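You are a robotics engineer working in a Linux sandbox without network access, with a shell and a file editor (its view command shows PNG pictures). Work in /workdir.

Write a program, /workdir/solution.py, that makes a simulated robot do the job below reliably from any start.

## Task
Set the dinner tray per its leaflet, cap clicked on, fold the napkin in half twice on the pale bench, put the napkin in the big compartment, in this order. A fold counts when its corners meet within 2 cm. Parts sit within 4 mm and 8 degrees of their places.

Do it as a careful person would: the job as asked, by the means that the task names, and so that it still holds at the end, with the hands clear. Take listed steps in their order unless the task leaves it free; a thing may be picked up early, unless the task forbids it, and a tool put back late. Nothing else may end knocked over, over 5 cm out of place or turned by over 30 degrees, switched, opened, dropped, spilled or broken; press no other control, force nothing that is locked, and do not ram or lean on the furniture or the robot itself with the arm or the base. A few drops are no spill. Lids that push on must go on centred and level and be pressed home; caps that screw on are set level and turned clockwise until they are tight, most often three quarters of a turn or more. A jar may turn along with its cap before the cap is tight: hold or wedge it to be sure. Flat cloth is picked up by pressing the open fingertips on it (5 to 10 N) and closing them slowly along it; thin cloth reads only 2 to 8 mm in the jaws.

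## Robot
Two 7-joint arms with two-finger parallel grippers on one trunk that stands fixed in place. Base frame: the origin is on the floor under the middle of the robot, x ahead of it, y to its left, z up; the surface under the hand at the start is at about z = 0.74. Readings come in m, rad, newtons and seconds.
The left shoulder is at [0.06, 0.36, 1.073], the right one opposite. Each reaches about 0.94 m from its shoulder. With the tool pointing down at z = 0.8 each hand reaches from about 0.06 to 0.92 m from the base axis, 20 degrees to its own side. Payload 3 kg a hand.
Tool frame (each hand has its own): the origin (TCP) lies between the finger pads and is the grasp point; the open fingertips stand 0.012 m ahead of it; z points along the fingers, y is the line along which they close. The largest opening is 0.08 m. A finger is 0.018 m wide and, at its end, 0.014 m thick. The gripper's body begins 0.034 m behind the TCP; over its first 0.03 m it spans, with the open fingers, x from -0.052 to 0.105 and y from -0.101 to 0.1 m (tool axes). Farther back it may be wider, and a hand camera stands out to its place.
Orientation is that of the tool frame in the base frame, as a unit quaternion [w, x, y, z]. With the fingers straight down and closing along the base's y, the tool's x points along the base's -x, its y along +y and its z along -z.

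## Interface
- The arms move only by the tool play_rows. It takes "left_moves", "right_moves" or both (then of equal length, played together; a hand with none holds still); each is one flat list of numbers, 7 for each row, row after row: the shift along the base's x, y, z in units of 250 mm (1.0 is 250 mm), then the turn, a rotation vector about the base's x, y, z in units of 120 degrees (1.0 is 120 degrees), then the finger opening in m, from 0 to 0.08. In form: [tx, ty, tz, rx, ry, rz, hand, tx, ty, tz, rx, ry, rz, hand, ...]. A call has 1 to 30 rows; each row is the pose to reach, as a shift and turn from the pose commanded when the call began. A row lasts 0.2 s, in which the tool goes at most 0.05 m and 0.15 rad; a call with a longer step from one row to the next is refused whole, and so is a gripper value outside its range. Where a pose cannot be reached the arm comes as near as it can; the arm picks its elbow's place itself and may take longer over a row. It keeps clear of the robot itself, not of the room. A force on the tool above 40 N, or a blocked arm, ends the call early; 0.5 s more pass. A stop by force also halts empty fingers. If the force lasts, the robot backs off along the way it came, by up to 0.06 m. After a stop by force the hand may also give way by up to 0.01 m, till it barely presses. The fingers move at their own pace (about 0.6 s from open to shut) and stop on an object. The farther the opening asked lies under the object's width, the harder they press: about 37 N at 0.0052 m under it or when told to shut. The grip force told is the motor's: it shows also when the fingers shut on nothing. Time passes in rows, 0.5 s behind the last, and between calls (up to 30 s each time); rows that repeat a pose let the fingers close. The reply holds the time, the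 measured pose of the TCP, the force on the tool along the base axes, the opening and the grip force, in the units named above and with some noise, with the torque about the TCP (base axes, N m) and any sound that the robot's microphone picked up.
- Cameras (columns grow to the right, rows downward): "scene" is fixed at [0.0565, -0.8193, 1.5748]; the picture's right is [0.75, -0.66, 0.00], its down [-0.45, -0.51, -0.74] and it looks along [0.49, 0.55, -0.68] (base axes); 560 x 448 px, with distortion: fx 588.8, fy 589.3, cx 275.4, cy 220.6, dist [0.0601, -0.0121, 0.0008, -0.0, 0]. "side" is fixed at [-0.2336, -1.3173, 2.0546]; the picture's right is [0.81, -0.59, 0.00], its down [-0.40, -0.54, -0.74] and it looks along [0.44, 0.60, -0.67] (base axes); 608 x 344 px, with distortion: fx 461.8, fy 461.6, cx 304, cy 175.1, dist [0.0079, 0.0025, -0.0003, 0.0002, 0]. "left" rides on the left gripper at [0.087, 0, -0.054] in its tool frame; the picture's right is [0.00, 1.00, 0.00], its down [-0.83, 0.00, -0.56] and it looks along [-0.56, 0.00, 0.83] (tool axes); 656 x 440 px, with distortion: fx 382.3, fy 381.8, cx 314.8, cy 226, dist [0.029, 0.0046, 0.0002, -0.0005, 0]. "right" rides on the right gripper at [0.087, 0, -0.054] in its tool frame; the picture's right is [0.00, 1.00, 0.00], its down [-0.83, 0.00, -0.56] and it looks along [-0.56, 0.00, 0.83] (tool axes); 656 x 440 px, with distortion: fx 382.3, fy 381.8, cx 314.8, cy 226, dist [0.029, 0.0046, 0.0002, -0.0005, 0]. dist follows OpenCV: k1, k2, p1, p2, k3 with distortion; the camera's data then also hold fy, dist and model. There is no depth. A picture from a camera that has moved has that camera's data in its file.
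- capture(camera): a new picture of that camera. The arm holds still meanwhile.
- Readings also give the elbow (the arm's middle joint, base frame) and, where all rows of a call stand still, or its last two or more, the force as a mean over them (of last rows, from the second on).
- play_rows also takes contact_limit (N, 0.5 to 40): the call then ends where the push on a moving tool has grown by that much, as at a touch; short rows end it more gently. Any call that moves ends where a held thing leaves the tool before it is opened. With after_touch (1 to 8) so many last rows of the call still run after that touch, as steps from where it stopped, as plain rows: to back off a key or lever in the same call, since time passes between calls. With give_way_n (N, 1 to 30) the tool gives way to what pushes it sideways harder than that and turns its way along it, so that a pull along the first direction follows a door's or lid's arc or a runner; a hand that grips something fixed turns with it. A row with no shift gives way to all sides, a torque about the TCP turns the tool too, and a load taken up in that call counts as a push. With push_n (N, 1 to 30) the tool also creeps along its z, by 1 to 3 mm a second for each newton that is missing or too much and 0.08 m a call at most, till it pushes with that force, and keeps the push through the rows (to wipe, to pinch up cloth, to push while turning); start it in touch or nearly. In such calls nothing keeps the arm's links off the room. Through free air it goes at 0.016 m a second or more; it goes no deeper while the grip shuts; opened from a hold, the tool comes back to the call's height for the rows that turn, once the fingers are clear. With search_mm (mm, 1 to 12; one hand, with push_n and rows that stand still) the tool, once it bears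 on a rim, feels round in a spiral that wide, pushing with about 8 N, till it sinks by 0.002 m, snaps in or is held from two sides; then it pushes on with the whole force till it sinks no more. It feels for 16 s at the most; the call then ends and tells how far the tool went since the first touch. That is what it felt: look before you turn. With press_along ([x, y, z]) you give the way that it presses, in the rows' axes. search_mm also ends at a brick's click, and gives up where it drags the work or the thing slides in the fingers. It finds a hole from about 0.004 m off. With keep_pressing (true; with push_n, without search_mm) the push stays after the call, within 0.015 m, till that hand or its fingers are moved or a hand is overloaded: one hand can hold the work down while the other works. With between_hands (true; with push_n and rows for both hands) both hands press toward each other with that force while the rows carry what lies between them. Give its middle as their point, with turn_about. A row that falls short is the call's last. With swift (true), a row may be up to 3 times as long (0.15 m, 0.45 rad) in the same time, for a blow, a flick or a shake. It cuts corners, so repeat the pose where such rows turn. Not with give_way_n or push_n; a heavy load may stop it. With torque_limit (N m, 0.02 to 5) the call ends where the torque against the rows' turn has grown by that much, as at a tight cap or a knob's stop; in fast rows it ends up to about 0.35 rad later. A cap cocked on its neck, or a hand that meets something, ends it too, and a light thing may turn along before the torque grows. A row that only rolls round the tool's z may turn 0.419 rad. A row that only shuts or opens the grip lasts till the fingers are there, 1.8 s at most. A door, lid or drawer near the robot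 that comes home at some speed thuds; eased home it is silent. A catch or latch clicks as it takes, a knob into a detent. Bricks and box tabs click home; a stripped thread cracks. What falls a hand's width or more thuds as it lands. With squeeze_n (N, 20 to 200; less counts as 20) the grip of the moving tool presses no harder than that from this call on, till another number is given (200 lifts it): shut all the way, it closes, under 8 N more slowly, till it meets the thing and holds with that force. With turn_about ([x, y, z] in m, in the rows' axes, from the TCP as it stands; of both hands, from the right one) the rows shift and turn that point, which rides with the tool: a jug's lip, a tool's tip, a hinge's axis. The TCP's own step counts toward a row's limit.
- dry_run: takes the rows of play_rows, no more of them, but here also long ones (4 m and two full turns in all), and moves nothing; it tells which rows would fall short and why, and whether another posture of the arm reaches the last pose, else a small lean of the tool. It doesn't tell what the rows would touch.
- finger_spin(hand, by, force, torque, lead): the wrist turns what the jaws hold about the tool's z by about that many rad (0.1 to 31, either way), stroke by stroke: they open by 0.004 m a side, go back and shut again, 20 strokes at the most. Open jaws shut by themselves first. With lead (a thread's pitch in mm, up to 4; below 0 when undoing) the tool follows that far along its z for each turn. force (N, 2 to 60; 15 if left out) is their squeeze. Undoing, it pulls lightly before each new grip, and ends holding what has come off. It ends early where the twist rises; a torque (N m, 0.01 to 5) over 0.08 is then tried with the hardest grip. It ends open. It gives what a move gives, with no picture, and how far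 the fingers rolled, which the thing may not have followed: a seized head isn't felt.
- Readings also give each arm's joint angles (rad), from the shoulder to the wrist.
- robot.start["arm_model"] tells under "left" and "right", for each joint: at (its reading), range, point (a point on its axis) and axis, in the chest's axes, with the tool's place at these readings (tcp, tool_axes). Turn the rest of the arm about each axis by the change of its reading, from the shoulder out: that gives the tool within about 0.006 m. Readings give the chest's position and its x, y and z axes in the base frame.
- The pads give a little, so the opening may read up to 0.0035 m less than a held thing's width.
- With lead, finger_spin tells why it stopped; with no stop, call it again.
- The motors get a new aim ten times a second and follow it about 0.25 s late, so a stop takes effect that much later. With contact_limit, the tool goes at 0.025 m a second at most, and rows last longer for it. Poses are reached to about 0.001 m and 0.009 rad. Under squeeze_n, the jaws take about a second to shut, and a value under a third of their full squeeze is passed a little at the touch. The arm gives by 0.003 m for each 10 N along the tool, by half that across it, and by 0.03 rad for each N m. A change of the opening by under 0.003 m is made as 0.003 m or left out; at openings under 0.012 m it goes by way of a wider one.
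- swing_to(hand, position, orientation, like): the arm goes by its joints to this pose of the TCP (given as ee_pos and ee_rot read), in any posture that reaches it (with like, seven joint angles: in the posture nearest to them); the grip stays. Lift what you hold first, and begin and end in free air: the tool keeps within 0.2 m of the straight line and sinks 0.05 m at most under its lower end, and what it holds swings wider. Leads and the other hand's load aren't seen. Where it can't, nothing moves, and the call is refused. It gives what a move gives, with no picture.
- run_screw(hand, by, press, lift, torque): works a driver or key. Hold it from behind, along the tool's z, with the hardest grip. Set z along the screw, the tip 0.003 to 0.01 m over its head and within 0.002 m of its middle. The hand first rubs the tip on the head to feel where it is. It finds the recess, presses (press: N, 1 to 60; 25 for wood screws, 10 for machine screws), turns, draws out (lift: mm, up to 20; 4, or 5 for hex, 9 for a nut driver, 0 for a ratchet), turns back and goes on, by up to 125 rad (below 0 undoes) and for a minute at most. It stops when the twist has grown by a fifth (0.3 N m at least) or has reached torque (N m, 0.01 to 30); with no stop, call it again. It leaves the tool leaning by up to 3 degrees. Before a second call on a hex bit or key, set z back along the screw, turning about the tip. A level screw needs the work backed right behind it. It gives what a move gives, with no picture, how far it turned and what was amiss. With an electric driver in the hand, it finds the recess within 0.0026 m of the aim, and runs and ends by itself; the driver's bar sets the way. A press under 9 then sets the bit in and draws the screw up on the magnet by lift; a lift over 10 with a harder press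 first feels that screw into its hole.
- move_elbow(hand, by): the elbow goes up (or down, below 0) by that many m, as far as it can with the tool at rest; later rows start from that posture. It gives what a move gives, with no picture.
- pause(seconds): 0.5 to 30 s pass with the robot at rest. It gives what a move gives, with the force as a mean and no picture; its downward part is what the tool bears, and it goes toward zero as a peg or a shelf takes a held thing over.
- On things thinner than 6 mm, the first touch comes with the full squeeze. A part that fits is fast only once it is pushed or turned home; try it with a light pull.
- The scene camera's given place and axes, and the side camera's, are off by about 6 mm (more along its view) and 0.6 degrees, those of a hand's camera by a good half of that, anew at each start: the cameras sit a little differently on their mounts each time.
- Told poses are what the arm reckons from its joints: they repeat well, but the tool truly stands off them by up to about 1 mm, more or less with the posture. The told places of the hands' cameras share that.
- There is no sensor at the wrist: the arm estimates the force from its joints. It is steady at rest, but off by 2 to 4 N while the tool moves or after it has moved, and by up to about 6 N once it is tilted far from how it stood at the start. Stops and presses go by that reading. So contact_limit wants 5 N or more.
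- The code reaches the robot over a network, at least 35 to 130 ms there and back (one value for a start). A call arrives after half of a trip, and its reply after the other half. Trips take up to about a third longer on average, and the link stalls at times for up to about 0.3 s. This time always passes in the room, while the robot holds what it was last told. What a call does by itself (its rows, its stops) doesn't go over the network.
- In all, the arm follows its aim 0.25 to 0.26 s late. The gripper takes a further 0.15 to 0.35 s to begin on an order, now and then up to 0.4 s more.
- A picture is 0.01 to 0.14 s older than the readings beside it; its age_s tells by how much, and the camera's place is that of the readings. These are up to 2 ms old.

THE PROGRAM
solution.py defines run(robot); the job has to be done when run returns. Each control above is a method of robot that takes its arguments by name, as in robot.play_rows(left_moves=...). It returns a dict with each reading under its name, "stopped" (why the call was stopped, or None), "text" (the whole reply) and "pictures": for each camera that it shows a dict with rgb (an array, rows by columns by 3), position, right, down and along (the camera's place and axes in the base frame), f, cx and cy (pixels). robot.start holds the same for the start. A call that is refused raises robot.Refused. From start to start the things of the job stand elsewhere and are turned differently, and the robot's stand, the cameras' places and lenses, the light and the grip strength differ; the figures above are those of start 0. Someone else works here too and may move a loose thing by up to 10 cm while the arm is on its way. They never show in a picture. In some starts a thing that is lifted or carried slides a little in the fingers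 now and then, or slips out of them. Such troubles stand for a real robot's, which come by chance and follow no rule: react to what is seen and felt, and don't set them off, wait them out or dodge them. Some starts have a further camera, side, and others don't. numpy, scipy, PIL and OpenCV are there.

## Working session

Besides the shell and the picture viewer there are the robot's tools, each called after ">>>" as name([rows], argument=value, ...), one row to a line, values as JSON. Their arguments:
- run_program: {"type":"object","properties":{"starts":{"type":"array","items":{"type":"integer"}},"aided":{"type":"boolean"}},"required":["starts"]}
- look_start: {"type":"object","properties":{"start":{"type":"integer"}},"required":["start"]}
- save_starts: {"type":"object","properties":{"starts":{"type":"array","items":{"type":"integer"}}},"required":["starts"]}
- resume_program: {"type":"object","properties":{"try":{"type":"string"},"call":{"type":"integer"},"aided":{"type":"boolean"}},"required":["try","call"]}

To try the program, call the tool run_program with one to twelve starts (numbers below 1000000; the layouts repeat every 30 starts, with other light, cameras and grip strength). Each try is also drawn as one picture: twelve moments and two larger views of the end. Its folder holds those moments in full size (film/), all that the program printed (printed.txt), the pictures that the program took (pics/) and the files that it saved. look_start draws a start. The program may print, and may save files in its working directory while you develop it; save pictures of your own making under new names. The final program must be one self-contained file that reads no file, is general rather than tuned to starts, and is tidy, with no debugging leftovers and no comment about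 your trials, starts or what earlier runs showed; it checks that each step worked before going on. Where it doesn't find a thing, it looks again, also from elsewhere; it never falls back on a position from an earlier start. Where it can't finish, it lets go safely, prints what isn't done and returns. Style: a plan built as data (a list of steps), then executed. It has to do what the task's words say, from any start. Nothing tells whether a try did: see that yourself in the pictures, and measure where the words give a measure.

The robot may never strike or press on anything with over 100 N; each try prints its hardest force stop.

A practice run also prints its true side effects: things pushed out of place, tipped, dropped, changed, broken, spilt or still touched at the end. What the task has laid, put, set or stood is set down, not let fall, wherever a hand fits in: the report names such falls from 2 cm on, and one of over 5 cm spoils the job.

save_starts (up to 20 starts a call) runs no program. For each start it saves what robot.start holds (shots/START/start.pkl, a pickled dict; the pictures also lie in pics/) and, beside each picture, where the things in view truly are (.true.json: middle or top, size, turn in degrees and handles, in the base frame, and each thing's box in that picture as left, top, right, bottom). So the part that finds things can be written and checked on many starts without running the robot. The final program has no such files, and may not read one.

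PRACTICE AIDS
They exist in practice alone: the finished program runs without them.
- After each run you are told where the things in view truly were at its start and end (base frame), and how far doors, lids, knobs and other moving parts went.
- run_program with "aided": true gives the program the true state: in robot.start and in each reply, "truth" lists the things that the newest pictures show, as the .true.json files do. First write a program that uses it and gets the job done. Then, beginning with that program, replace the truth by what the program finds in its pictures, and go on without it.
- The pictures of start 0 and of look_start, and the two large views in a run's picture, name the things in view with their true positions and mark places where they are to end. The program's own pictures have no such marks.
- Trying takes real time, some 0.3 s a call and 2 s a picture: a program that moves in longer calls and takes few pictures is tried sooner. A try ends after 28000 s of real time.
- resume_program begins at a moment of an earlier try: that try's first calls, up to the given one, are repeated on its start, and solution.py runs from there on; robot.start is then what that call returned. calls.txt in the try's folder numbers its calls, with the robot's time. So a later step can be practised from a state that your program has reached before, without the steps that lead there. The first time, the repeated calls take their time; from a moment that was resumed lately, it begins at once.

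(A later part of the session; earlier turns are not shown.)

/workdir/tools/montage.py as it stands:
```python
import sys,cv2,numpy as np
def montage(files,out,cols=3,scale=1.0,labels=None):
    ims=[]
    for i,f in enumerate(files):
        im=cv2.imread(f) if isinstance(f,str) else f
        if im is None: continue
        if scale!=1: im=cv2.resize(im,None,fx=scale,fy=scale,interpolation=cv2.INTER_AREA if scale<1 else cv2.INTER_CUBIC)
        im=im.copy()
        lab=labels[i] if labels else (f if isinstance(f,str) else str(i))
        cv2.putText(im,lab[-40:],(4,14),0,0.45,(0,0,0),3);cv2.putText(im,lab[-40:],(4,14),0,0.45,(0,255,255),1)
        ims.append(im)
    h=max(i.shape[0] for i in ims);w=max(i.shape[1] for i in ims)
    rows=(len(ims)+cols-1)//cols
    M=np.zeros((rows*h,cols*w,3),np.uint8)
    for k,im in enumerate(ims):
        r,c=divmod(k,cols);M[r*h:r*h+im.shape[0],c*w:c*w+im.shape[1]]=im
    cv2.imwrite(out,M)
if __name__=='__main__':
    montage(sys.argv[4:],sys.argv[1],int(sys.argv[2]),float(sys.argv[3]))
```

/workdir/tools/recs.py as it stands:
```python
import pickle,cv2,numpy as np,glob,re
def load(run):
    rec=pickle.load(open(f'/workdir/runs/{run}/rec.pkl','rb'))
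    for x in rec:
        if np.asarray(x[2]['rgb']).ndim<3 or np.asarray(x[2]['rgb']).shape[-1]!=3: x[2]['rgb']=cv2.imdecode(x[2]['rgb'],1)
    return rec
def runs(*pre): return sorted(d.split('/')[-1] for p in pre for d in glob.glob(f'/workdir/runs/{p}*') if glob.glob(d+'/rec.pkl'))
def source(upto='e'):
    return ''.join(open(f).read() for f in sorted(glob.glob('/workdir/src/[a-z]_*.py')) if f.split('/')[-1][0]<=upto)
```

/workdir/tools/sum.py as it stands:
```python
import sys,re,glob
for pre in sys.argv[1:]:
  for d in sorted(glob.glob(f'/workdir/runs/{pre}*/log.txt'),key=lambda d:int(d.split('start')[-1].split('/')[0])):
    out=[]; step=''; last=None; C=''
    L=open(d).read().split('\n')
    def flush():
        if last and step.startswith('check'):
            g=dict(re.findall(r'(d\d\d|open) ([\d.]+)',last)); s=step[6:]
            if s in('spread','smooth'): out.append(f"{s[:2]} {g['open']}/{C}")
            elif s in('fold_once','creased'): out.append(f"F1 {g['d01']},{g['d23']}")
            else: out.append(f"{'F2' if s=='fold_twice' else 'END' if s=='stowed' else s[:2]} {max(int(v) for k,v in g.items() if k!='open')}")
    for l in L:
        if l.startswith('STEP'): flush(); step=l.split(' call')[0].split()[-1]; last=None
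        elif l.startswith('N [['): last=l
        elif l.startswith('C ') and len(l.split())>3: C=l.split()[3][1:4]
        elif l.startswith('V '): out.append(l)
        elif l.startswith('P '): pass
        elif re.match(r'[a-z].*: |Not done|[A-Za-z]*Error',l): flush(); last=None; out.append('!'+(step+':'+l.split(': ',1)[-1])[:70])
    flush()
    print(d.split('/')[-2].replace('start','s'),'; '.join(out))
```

```bash
cd /workdir && cat dev/t2.py dev/t3.py dev/x.py; cat tools/build.sh; ls tools
```

```text
def note_truth(tag,part,pose,score=None):
    ts=[t for t in SPY[0].truth or [] if part.name in t['name'] and (part is not CUP or 'lid' not in t['name'])]
    if not ts: print('T',tag,part.name,pose,score); return
    t=min(ts,key=lambda t:norm(pose[:3]-t['centre'])); print('T',tag,part.name,'err',((pose[:3]-t['centre'])*1000).round(1),'tilt',round(pose[3],1),t['tilt'],'yaw',round(pose[4]),score and round(score,2))
def spy(name,after):
    f=globals()[name]
    def g(*a,**k):
        r=f(*a,**k); after(r,*a,**k); return r
    globals()[name]=g
spy('measure',lambda r,job,part,*a: note_truth('measure',part,r) if r is not None else print('T measure none',part.name))
spy('find_lying',lambda r,*a: print('T   lying',[(p.round(3),round(float(s),2)) for p,s in r]))
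spy('find_part',lambda r,view,part,m,tilt: sys._getframe(2).f_code.co_name!='parts_in' and print('T   close',tilt,[(round(p[3]),round(float(s),2)) for p,s in r[:3]]))
spy('parts_in',lambda r,job,view,part,tilt: print('T found',part.name,tilt,[round(float(s),2) for _,s in r]) if tilt and part is not STICK or not r or r[-1][1]<.6 else 0)
spy('survey',lambda r,job: print('T survey',job.tray,job.prep,job.leaflet,job.edge,job.mount['right']))
def nap():
    t=[t for t in SPY[0].truth or [] if t['name']=='napkin']
    return (np.array(t[0]['own_corners']),t[0]) if t else (None,None)
def nap_line():
    C,t=nap()
    if C is None: return 'no truth'
    d=lambda i,j: round(1000*norm(C[i]-C[j]))
    return f"{(C*1000).round().astype(int).tolist()} open {t['lies_open']} d01 {d(0,1)} d23 {d(2,3)} d03 {d(0,3)} d12 {d(1,2)} d02 {d(0,2)} d13 {d(1,3)}".replace(', ',',')
_ci=Cloth.__init__
def _cloth(self,*a,**k):
    _ci(self,*a,**k)
    print('C',sys._getframe(2).f_code.co_name,self.whole,f'{self.area/NAPKIN**2:.3f}',(self.corners*1000).round().astype(int).tolist(),[round(1000*v) for v in self.sides]); print('N',nap_line())
Cloth.__init__=_cloth
spy('pinch',lambda r,arms,grips,*a,**k: print('P',[(h,arms.opening(h),arms.state[h+'_grasp_force']) for h in grips]))
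spy('left_sees',lambda r,*a: print('C left sees',r))
_attempt=attempt
def attempt(job,action,step):
    print('STEP',step.what,action.__name__,'call',SPY[0].n); ok=_attempt(job,action,step)
    if action is check_seat: print('T offsets',{s.part.name:(o*1000).round(1).tolist() for s,o in job.offsets.items()},job.tray)
    return ok
run=harness(run)
# tracing of cloth moves and state dumps; use after dev/t2.py
STATES={}
_attempt2=attempt
def attempt(job,action,step):
    ok=_attempt2(job,action,step)
    STATES[SPY[0].n]=pickle.dumps({k:(v if k!='cloth' or v is None else dict(vars(v),points=v.points[::7],view=getattr(v.view,'index',None))) for k,v in vars(job).items() if k in('mount','cast','edge','leaflet','tray','prep','napkin','cloth','deep_bite')}|{'done':[s.what for s in PLAN if s.result in job.done]})
    pickle.dump(STATES,open('states.pkl','wb')); return ok
def restore(run,call,undo=()):
    S=pickle.load(open(f'/workdir/runs/{run}/states.pkl','rb')); d=pickle.loads(S[max(k for k in S if k<=call)]); i0=Job.__init__
    def init(self,robot):
        i0(self,robot)
        for k,v in d.items():
            if k=='cloth' and v is not None: c=Cloth.__new__(Cloth); vars(c).update(v); v=c; c.view=old_view(run,c.view) if vars(c).get('view') is not None else None
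            if k=='done': v={s.result for s in PLAN if s.what in v and s.result not in undo}
            setattr(self,k,v)
        for st in PLAN[1:8]: self.offsets[st.result]=np.zeros(2)
        for h in HANDS:
            if self.arms.opening(h)<0.013: self.arms.grip[h]=0.0
        JOB[0]=self
    Job.__init__=init
JOB=[None]
_ji=Job.__init__
def _jinit(self,robot): _ji(self,robot); JOB[0]=self
Job.__init__=_jinit
def snap(tag,*cams):
    for c in cams:
        if c in HANDS: JOB[0].look(c,tag=tag)
        else:
            r=JOB[0].arms.call('capture',camera=c); pic=dict(r['pictures'][c]); pic['rgb']=cv2.imencode('.png',np.asarray(pic['rgb']))[1]
            REC.append((tag,c,pic,r.get('truth'),{}))
    A=JOB[0].arms
    print('N',tag,nap_line(),'tips',[(A.tips(h)*1000).round().astype(int).tolist() for h in HANDS])
def trace(fn,first,cams):
    """plays the go() calls of function fn pose by pose from its first-th go on, with pictures"""
    g0=Arms.go; count=[0,0]
    def go(self,*poses,**k):
        if sys._getframe(1).f_code.co_name!=fn: return g0(self,*poses,**k)
        count[0]+=1
        if count[0]<first: return g0(self,*poses,**k)
        for p in poses:
            g0(self,p,**k); count[1]+=1; snap(f'{fn}{count[1]}',*cams)
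    Arms.go=go
def stop_after(result):
    del PLAN[[s.result for s in PLAN].index(result)+1:]
def variant(options):
    k=int(open('/workdir/variant').read()); open('/workdir/variant','w').write(str(k+1)); print('V',k,options[k%len(options)]); return options[k%len(options)]
def true_corners(job):
    C,_=nap(); job.cloth.corners=C[:,:2].copy()
def before(name,f):
    """runs f(job) before the step function name"""
    for i,s in enumerate(PLAN):
        if s.act.__name__==name:
            def g(job,r,a=s.act): f(job); a(job,r)
            g.__name__=name; PLAN[i]=s._replace(act=g)
def old_view(run,i):
    x=pickle.load(open(f'/workdir/runs/{run}/rec.pkl','rb'))[i]
    return View(dict(x[2],rgb=cv2.imdecode(x[2]['rgb'],1)),x[4]['mount'],x[4]['cast'],x[4][x[1]+'_opening'])
preset(7)
spy('iron',lambda r,*a: snap('iron','left'))
_g=Arms.go
def _go(self,*poses,**k):
    _g(self,*poses,**k)
    if sys._getframe(1).f_code.co_name=='fold_twice' and len(poses)==4 and not k: snap('released','left')
Arms.go=_go
#!/bin/bash
# build.sh [dev harness file]: concatenates src into solution.py
cd /workdir; cat src/[a-z]_*.py > solution.py
[ -n "$1" ] && cat dev/harness.py "$@" >> solution.py
python3 -m pyflakes solution.py 2>/dev/null; python3 -c "import ast;ast.parse(open('solution.py').read())"
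P.sh
at.py
build.sh
c0.py
cl.sh
crop.py
gaps.py
hem.py
land.py
legs.py
log.sh
montage.py
moved.py
nap.sh
pics.sh
rec.py
recs.py
rel.py
scene.py
scoops.py
show.py
sum.py
sum.sh
vec.py
zoom.py
```

```bash
cd /workdir && python3 tools/sum.py 113; cat tools/show.py | head -30; python3 tools/show.py 4 0.5 $(for s in $(ls -d runs/113_* | xargs -n1 basename); do echo "$s:^014"; done)
```

```text
113_s32 sp 0.93/.88; sm 0.98/.93; F1 12,9; F2 28; pr 26; END 26
113_s33 sp 0.91/.86; sm 1.0/.94; F1 16,7; F2 29; pr 27; END 30
113_s34 sp 0.87/.82; sm 0.92/.87; sm 0.93/.86; sm 0.85/.75; sm 0.67/.59; !check_smooth:smooth the napkin; fold the napkin in half; fold it in ha
113_s36 sp 0.95/.90; sm 1.0/.94; F1 11,7; F2 21; pr 18; END 21
113_s37 sp 0.72/.68; !spread:the napkin is nowhere to be seen; sp 0.72/.69; !check_spread:spread the napkin on the bench; smooth the napkin; fold t
113_s38 sp 0.93/.88; sm 0.99/.94; F1 12,6; F2 21; pr 19; END 21
113_s39 sp 0.95/.90; sm 1.0/.94; F1 13,6; !fold_twice:a layer of the napkin stayed on the bench; F2 319; !fold_twice:a layer of the napkin stayed on the bench; F2 319; F2 47; pr 47; END 36
113_s41 sp 0.95/.90; sm 0.99/.94; F1 13,7; F2 23; pr 21; END 23
113_s42 sp 0.87/.82; sm 0.94/.89; sm 0.98/.90; sm 0.96/.87; !check_smooth:the left arm fell short; !check_smooth:the left arm fell short; !check_smooth:smooth the napkin; fold the napkin in half; fold it in ha
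113_s44 sp 0.88/.82; sm 0.96/.89; sm 1.0/.92; F1 12,7; !fold_twice:a layer of the napkin stayed on the bench; F2 315; F2 25; pr 25; END 12
113_s47 sp 0.91/.86; sm 0.97/.91; sm 0.99/.93; F1 32,11; F2 31; pr 31; END 29
113_s50 sp 0.94/.88; sm 1.0/.94; F1 14,9; F2 21; pr 19; END 21
import sys,pickle; sys.path.insert(0,'/workdir/tools')
from recs import *
from montage import montage
exec(source('z'))
# show.py cols scale run:tag ...
ims=[];labs=[]
for a in sys.argv[3:]:
    r,rx=a.split(':')
    for i,x in enumerate(load(r)):
        if re.fullmatch(rx,x[0]) or re.fullmatch(rx,str(i)):
            im=np.asarray(x[2]['rgb'])[...,::-1].astype(float); im=np.clip(im*235/np.percentile(im,99),0,255).astype(np.uint8).copy()
            v=View(x[2],x[4].get('mount',np.zeros(6)))
            for t in x[3] or []:
                if t['name']=='napkin':
                    for k,p in enumerate(v.project(np.array(t['own_corners']))):
                        p=tuple(int(c) for c in p); cv2.circle(im,p,3,(255,0,255),-1); cv2.putText(im,str(k),(p[0]+4,p[1]-4+12*(k%2)),0,.55,(200,0,0),2)
            ims.append(im); labs.append(r.replace('start','s')+f' {i} '+x[0])
montage(ims,'/workdir/view/out.png',int(sys.argv[1]),float(sys.argv[2]),labs)Traceback (most recent call last):
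  File "/workdir/tools/show.py", line 18, in <module>
    montage(ims,'/workdir/view/out.png',int(sys.argv[1]),float(sys.argv[2]),labs)
    ~~~~~~~^^^^^^^^^^^^^^^^^^^^^^^^^^^^^^^^^^^^^^^^^^^^^^^^^^^^^^^^^^^^^^^^^^^^^^
  File "/workdir/tools/montage.py", line 12, in montage
    h=max(i.shape[0] for i in ims);w=max(i.shape[1] for i in ims)
ValueError: max() iterable argument is empty
```

```bash
cd /workdir && python3 tools/show.py 4 0.5 $(for s in $(ls -d runs/113_* | xargs -n1 basename); do echo "$s:14"; done)
```

```text
(no output)
```

View /workdir/view/out.png

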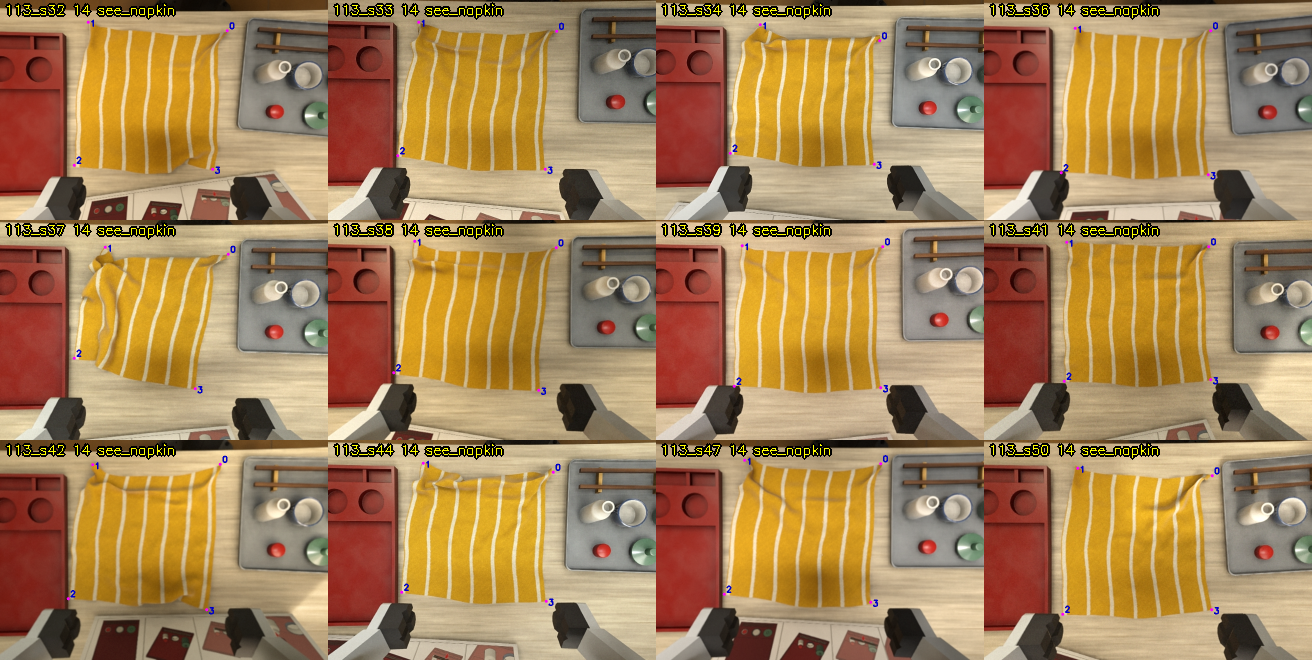

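```bash
cd /workdir && python3 tools/zoom.py 6 70 1.5 1 113_start34:11 "113_start34:1[456]" 113_start37:11 113_start37:14 110_start33:11 "110_start33:1[456]" 113_start44:11 113_start44:14 113_start36:11 113_start36:14 113_start39:11 113_start39:14 113_start47:11 113_start47:14; cat tools/zoom.py; for s in 32 33 34 36 37 38 39 41 42 44 47 50; do echo $s $(grep '^P' runs/113_start$s/log.txt | head -2); done
```

```text
import sys; sys.path.insert(0,'/workdir/tools')
from recs import *
from montage import montage
exec(source('z'))
# zoom.py cols half(mm) scale corner(s) run:regex ...   (top view round true corners)
cols,half,sc=int(sys.argv[1]),float(sys.argv[2])/1000,float(sys.argv[3]); ims=[];labs=[]
for a in sys.argv[5:]:
    r,rx=a.split(':')
    for i,x in enumerate(load(r)):
        if not(re.fullmatch(rx,x[0]) or re.fullmatch(rx,str(i))): continue
        t=[t for t in x[3] or [] if t['name']=='napkin']
        if not t: continue
        C=np.array(t[0]['own_corners']); v=View(x[2],x[4].get('mount',np.zeros(6)))
        im0=np.asarray(x[2]['rgb'])[...,::-1].astype(float); im0=np.clip(im0*235/np.percentile(im0,99),0,255).astype(np.uint8)
        for k in sys.argv[4]:
            m=C.mean(0)[:2] if k=='m' else C[int(k),:2]+0.4*half*unit(np.array(t[0]['centre'][:2])-C[int(k),:2])
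            s=np.arange(half,-half,-0.001/sc); X,Y=np.meshgrid(m[0]+s,m[1]+s,indexing='ij')
            uv=v.project(np.stack([X,Y,0*X+.743],-1)).astype(np.float32); im=cv2.remap(im0,uv[...,0],uv[...,1],cv2.INTER_CUBIC)
            for j,c in enumerate(C):
                p=v.on_plane(v.project(c),.743)[0]; q=(int((m[1]+half-p[1])*1000*sc),int((m[0]+half-p[0])*1000*sc))
                cv2.circle(im,q,2,[(255,0,0),(0,0,255),(0,140,0),(255,0,255)][j],-1)
            ims.append(im); labs.append(r.replace('start','s')+f' {i} c{k}')
montage(ims,'/workdir/view/out.png',cols,1.0,labs)
32 P [('right', 0.0022, 25.1)] P [('left', 0.0022, 25.1)]
33 P [('right', 0.0022, 26.1)] P [('left', 0.0021, 26.0)]
34 P [('right', 0.002, 28.6)] P [('left', 0.0026, 5.0)]
36 P [('right', 0.0023, 23.2)] P [('left', 0.0023, 22.5)]
37 P [('right', 0.0021, 22.9)] P [('left', 0.0021, 22.3)]
38 P [('right', 0.0019, 35.2)] P [('left', 0.0019, 34.9)]
39 P [('right', 0.0059, 12.1)] P [('left', 0.002, 21.0)]
41 P [('right', 0.002, 39.6)] P [('left', 0.002, 40.5)]
42 P [('right', 0.0026, 11.2)] P [('left', 0.0018, 35.7)]
44 P [('right', 0.0019, 45.1)] P [('left', 0.0024, 8.9)]
47 P [('right', 0.0025, 15.9)] P [('left', 0.0019, 35.6)]
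50 P [('right', 0.002, 34.0)] P [('left', 0.002, 36.5)]
```

View /workdir/view/out.png

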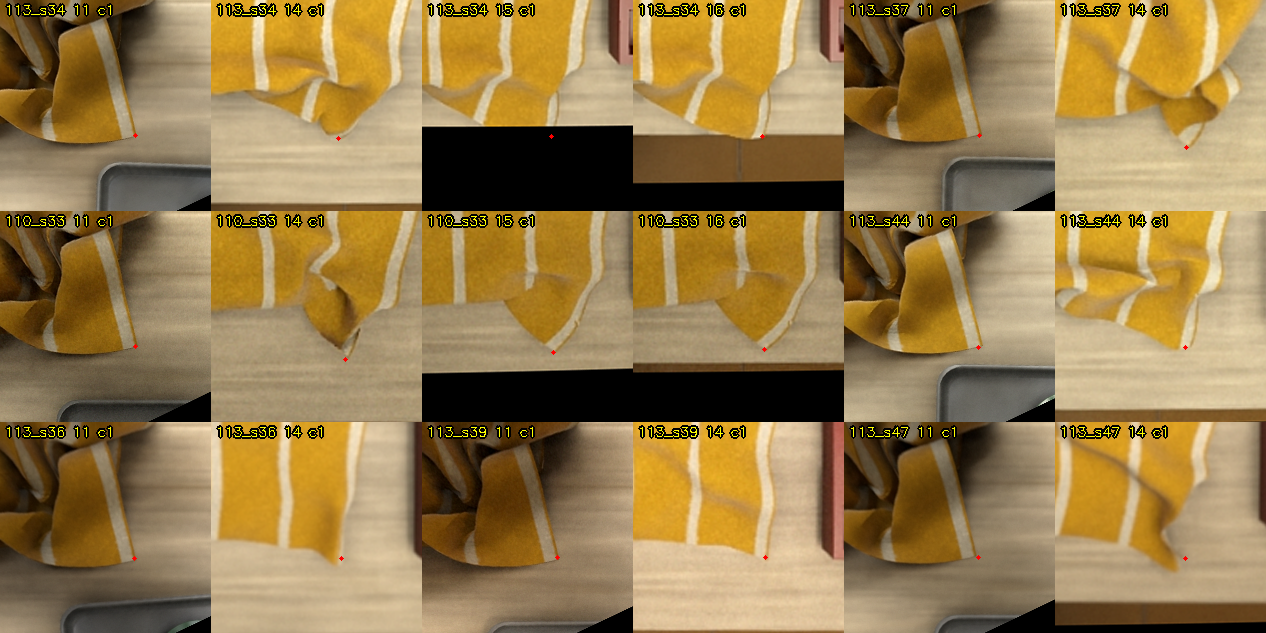

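```bash
cd /workdir && python3 tools/zoom.py 5 190 0.65 m "113_start42:1[4-8]" "113_start47:1[4-8]" "113_start34:1[4-8]"; grep -E '^(C|N|STEP|T survey)' runs/113_start42/log.txt | sed -n '1,60p' | cut -c1-170 | grep -A2 -E 'survey|check_s' | grep -v '^--' | head -30
```

```text
T survey [ 0.5205 -0.5242 -0.03  ] [ 0.4408  0.0981 -2.7635] [0.6501 0.0852 1.    ] 0.29600000000000015 [ 0.0035  0.002  -0.0021 -0.0006 -0.0044  0.0053]
STEP spread the napkin on the bench spread call 21
C take_edge True 0.226 [[594, 332], [598, 189], [752, 196], [762, 338]] [143, 154, 143, 168]
STEP spread the napkin on the bench check_spread call 48
C overlook True 0.825 [[330, -67], [323, -347], [618, -388], [645, -96]] [280, 298, 293, 316]
N [[328,-68,742],[326,-345,741],[618,-400,741],[642,-99,747]] open 0.87 d01 277 d23 302 d03 316 d12 297 d02 441 d13 401
STEP smooth the napkin check_smooth call 58
C overlook True 0.892 [[315, -67], [310, -366], [616, -388], [632, -89]] [299, 307, 299, 318]
N [[313,-66,741],[313,-350,741],[615,-399,741],[630,-91,743]] open 0.94 d01 284 d23 308 d03 318 d12 306 d02 450 d13 409
STEP smooth the napkin check_smooth call 72
C overlook True 0.909 [[297, -74], [298, -372], [603, -401], [610, -85]] [298, 307, 316, 313]
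N [[295,-73,741],[305,-358,741],[604,-400,741],[609,-85,741]] open 0.98 d01 285 d23 315 d03 314 d12 302 d02 450 d13 409
STEP smooth the napkin check_smooth call 82
C overlook True 0.871 [[297, -87], [297, -384], [590, -401], [588, -87]] [296, 293, 314, 291]
N [[275,-83,729],[292,-367,740],[590,-400,741],[587,-86,741]] open 0.96 d01 285 d23 314 d03 312 d12 300 d02 447 d13 407
STEP smooth the napkin check_smooth call 94
STEP smooth the napkin check_smooth call 97
Not done: smooth the napkin; fold the napkin in half; fold it in half again; press the fold flat; put the napkin in the big compartment
```

View /workdir/view/out.png

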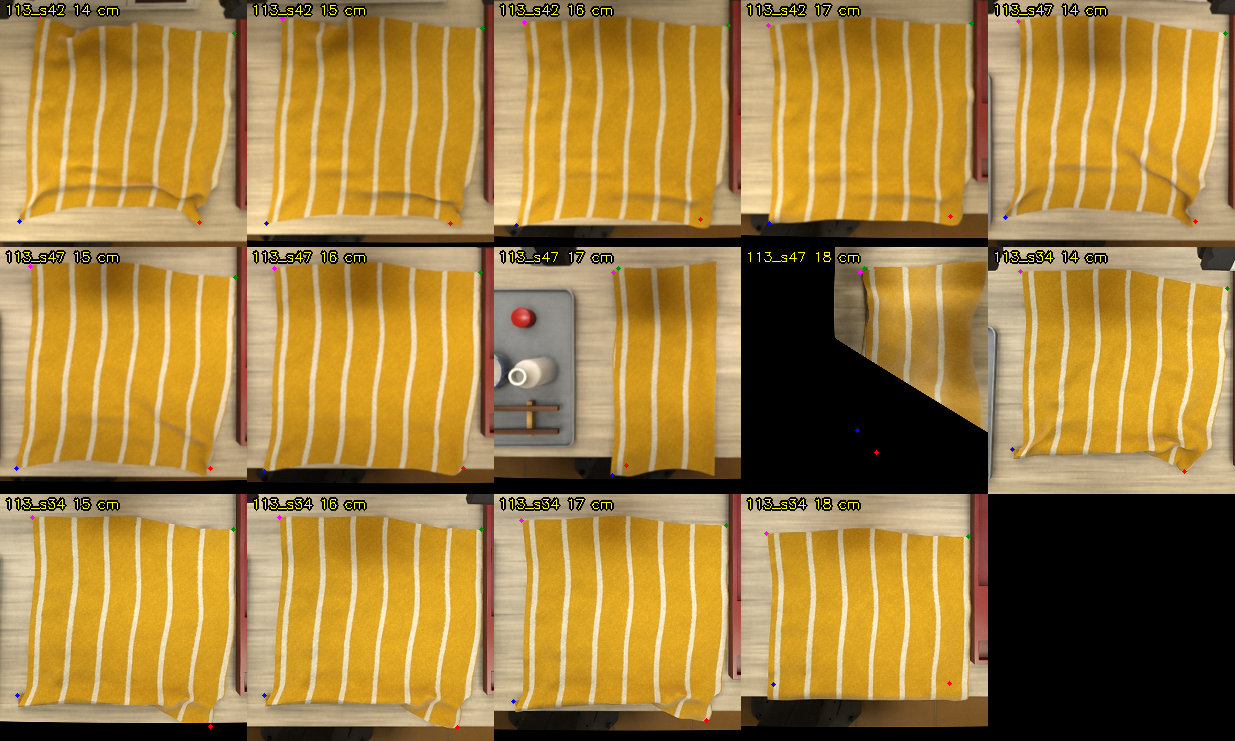

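```bash
cd /workdir && cat tools/c0.py tools/recs.py; cat dev/harness.py; grep -n "" runs/113_start42/log.txt | sed -n '18,60p' | cut -c1-210
```

```text
import sys,re,glob,numpy as np
# true corner -> pinch spot for both hands of the spread
for pre in sys.argv[1:]:
  for d in sorted(glob.glob(f'/workdir/runs/{pre}*/log.txt'),key=lambda d:int(d.split('start')[-1].split('/')[0])):
    out=[];C=None;on=False
    for l in open(d):
        if l.startswith('STEP'): on='spread call' in l and 'check' not in l; chk='check_spread' in l
        if l.startswith('N [['):
            C=np.array(eval(l.split()[1]))
            if chk: out.append('laid '+l.split()[3]+str((C[3]-C[2])[:2]).replace('  ',' ')); break
        m=on and 'push_n' in l and re.search(r'([lr])\[\d+\] (\[[^]]*\]).* o=([\d.]+)',l)
        if m:
            p=np.array(eval(m[2]))[:2]*1000; k=int(m[1]=='r'); v=p-C[k,:2]
            out.append(f"{m[1]} {v.round().astype(int)} r{np.hypot(*v):.0f} b{np.degrees(np.arctan2(v[1],v[0])):.0f} o{m[3][3:]}"+(f" c0 {C[0]} edge {np.degrees(np.arctan2(*(C[1]-C[0])[1::-1])):.0f}" if not k else ''))
    print(d.split('/')[-2].replace('start','s'),' | '.join(out))
import pickle,cv2,numpy as np,glob,re
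def load(run):
    rec=pickle.load(open(f'/workdir/runs/{run}/rec.pkl','rb'))
    for x in rec:
        if np.asarray(x[2]['rgb']).ndim<3 or np.asarray(x[2]['rgb']).shape[-1]!=3: x[2]['rgb']=cv2.imdecode(x[2]['rgb'],1)
    return rec
def runs(*pre): return sorted(d.split('/')[-1] for p in pre for d in glob.glob(f'/workdir/runs/{p}*') if glob.glob(d+'/rec.pkl'))
def source(upto='e'):
    return ''.join(open(f).read() for f in sorted(glob.glob('/workdir/src/[a-z]_*.py')) if f.split('/')[-1][0]<=upto)

# ================= dev harness
import sys,pickle,time,os,traceback
sys.path.insert(0,'/workdir/dev')
from dbg import Spy, quiet, start_no
REC=[]; SPY=[None]
def truth(name):
    return [t for t in SPY[0].truth or [] if t['name']==name]
_look=Job.look
def _rec_look(self,hand,waypoint=None,tag=None):
    v=_look(self,hand,waypoint); r=SPY[0]; f=sys._getframe(1)
    tag=tag or f.f_code.co_name
    pic=dict(r.pic['pictures'][hand]); pic['rgb']=cv2.imencode('.png',np.asarray(pic['rgb']))[1]
    REC.append((tag,hand,pic,r.pic.get('truth'),dict({k:v for k,v in r.last.items() if k.startswith(('left','right'))},call=r.n,mount=self.mount[hand],cast=self.cast[hand])))
    print('LOOK',len(REC)-1,tag,hand)
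    v.truth=r.pic.get('truth'); v.index=len(REC)-1
    return v
Job.look=_rec_look
def harness(body):
    def run(robot):
        quiet(); SPY[0]=Spy(robot)
        try: body(SPY[0])
        except Exception: print(traceback.format_exc())
        finally: pickle.dump(REC,open('rec.pkl','wb'))
    return run
def preset(n):
    """marks the first n seats as done after the survey"""
    s0=globals()['survey']
    def s(job):
        job.tray=None
        s0(job)
        for st in PLAN[1:1+n]: job.offsets[st.result]=np.zeros(2); job.done.add(st.result); job.loose[st.result.part]=[]
    globals()['survey']=s
18:  #12 play_rows {} rt=2.5 t=18.2 | r[12] [0.4895, -0.5259, 0.8606] F[0.0, -0.5, -0.6] o=0.08 g=0.2
19:  #13 capture {'camera': 'right'} rt=1.5
20:LOOK 5 survey right
21:  #14 play_rows {} rt=2.1 t=21.3 | r[12] [0.4892, -0.5256, 0.8601] F[0.0, 0.7, 0.6] o=0.08 g=0.1
22:  #15 capture {'camera': 'right'} rt=1.1
23:LOOK 6 survey right
24:  #16 play_rows {} rt=3.0 t=25.0 | r[12] [0.6015, -0.1999, 1.0742] F[0.7, 0.1, 1.0] o=0.08 g=0.1
25:  #17 capture {'camera': 'right'} rt=1.3
26:LOOK 7 survey right
27:  #18 play_rows {} rt=2.3 t=27.8 | r[8] [0.4805, -0.2, 0.9472] F[0.7, 0.2, 0.6] o=0.08 g=0.0
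28:  #19 capture {'camera': 'right'} rt=1.2
29:LOOK 8 survey right
30:  #20 play_rows {} rt=2.1 t=30.2 | r[9] [0.4218, 0.0528, 1.025] F[0.1, -0.1, 0.7] o=0.08 g=0.0
31:  #21 capture {'camera': 'right'} rt=1.7
32:LOOK 9 look_down_on right
33:T survey [ 0.5205 -0.5242 -0.03  ] [ 0.4408  0.0981 -2.7635] [0.6501 0.0852 1.    ] 0.29600000000000015 [ 0.0035  0.002  -0.0021 -0.0006 -0.0044  0.0053]
34:STEP spread the napkin on the bench spread call 21
35:  #22 play_rows {} rt=5.5 t=39.9 | l[11] [0.6697, 0.2064, 0.9741] F[-0.7, -1.1, -0.4] o=0.08 g=0.0
36:  #23 capture {'camera': 'left'} rt=1.4
37:LOOK 10 see_napkin left
38:C take_edge True 0.226 [[594, 332], [598, 189], [752, 196], [762, 338]] [143, 154, 143, 168]
39:N [[613,327,741],[594,187,741],[751,198,741],[734,344,741]] open 0.25 d01 141 d23 147 d03 122 d12 157 d02 189 d13 210
40:  #24 play_rows {} rt=3.0 t=42.9 | l[11] [0.4497, 0.4505, 1.0806] F[0.5, -1.6, -1.3] o=0.08 g=0.0
41:  #25 play_rows {} rt=2.5 t=45.4 | r[9] [0.6188, 0.2087, 0.8428] F[-0.6, 0.0, 0.6] o=0.08 g=0.1
42:  #26 capture {'camera': 'right'} rt=1.5
43:LOOK 11 take_edge right
44:C spread True 0.102 [[585, 296], [591, 189], [695, 169], [692, 252]] [107, 107, 83, 116]
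45:N [[613,327,741],[594,187,741],[751,198,741],[734,344,741]] open 0.25 d01 141 d23 147 d03 122 d12 157 d02 189 d13 210
46:  #27 play_rows {} rt=1.7 t=47.3 | r[5] [0.6104, 0.2074, 0.8409] F[0.1, -0.1, 0.5] o=0.04 g=0.0
47:  #28 play_rows {'squeeze_n': 200} rt=1.5 t=49.2 | r[7] [0.6105, 0.2083, 0.7772] F[0.9, 0.3, 1.1] o=0.04 g=0.1
48:  #29 play_rows {} rt=1.7 t=50.2 | r[2] [0.6106, 0.2088, 0.7582] F[1.0, 0.5, 0.9] o=0.04 g=0.1
49:  #30 play_rows {'push_n': 12, 'press_along': [0, 0, -1]} rt=28.9 t=59.8 | r[17] [0.6116, 0.21, 0.7532] F[0.2, 2.4, 11.9] o=0.0027 g=11.9
50:  #31 play_rows {} rt=5.4 t=60.7 | r[2] [0.6104, 0.208, 0.7534] F[0.8, 1.5, 2.6] o=0.0026 g=11.2
51:P [('right', 0.0026, 11.2)]
52:  #32 play_rows {} rt=13.9 t=63.0 | r[9] [0.6228, 0.0632, 0.7817] F[-0.5, 0.8, 0.4] o=0.0026 g=11.0
53:  #33 play_rows {} rt=11.4 t=65.6 | l[10] [0.5992, 0.3264, 0.9535] F[-0.2, -1.7, -0.6] o=0.08 g=0.1
54:  #34 capture {'camera': 'left'} rt=3.3
55:LOOK 12 take_edge left
56:C spread False 0.281 [[551, 318], [570, 174], [768, 247], [761, 327]] [145, 211, 80, 210]
57:N [[561,318,741],[597,53,768],[773,211,741],[761,326,741]] open 0.45 d01 269 d23 116 d03 200 d12 238 d02 237 d13 320
58:  #35 play_rows {} rt=14.6 t=68.8 | l[12] [0.5977, 0.307, 0.7684] F[0.5, 0.1, 0.0] o=0.0 g=28.8
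59:  #36 play_rows {} rt=9.2 t=71.2 | l[9] [0.6244, 0.3119, 0.7534] F[-1.2, -1.4, 6.4] o=0.0 g=28.2
60:  #37 play_rows {} rt=5.7 t=72.5 | l[3] [0.6237, 0.3121, 0.8109] F[0.2, -1.2, -0.1] o=0.0 g=28.4
```

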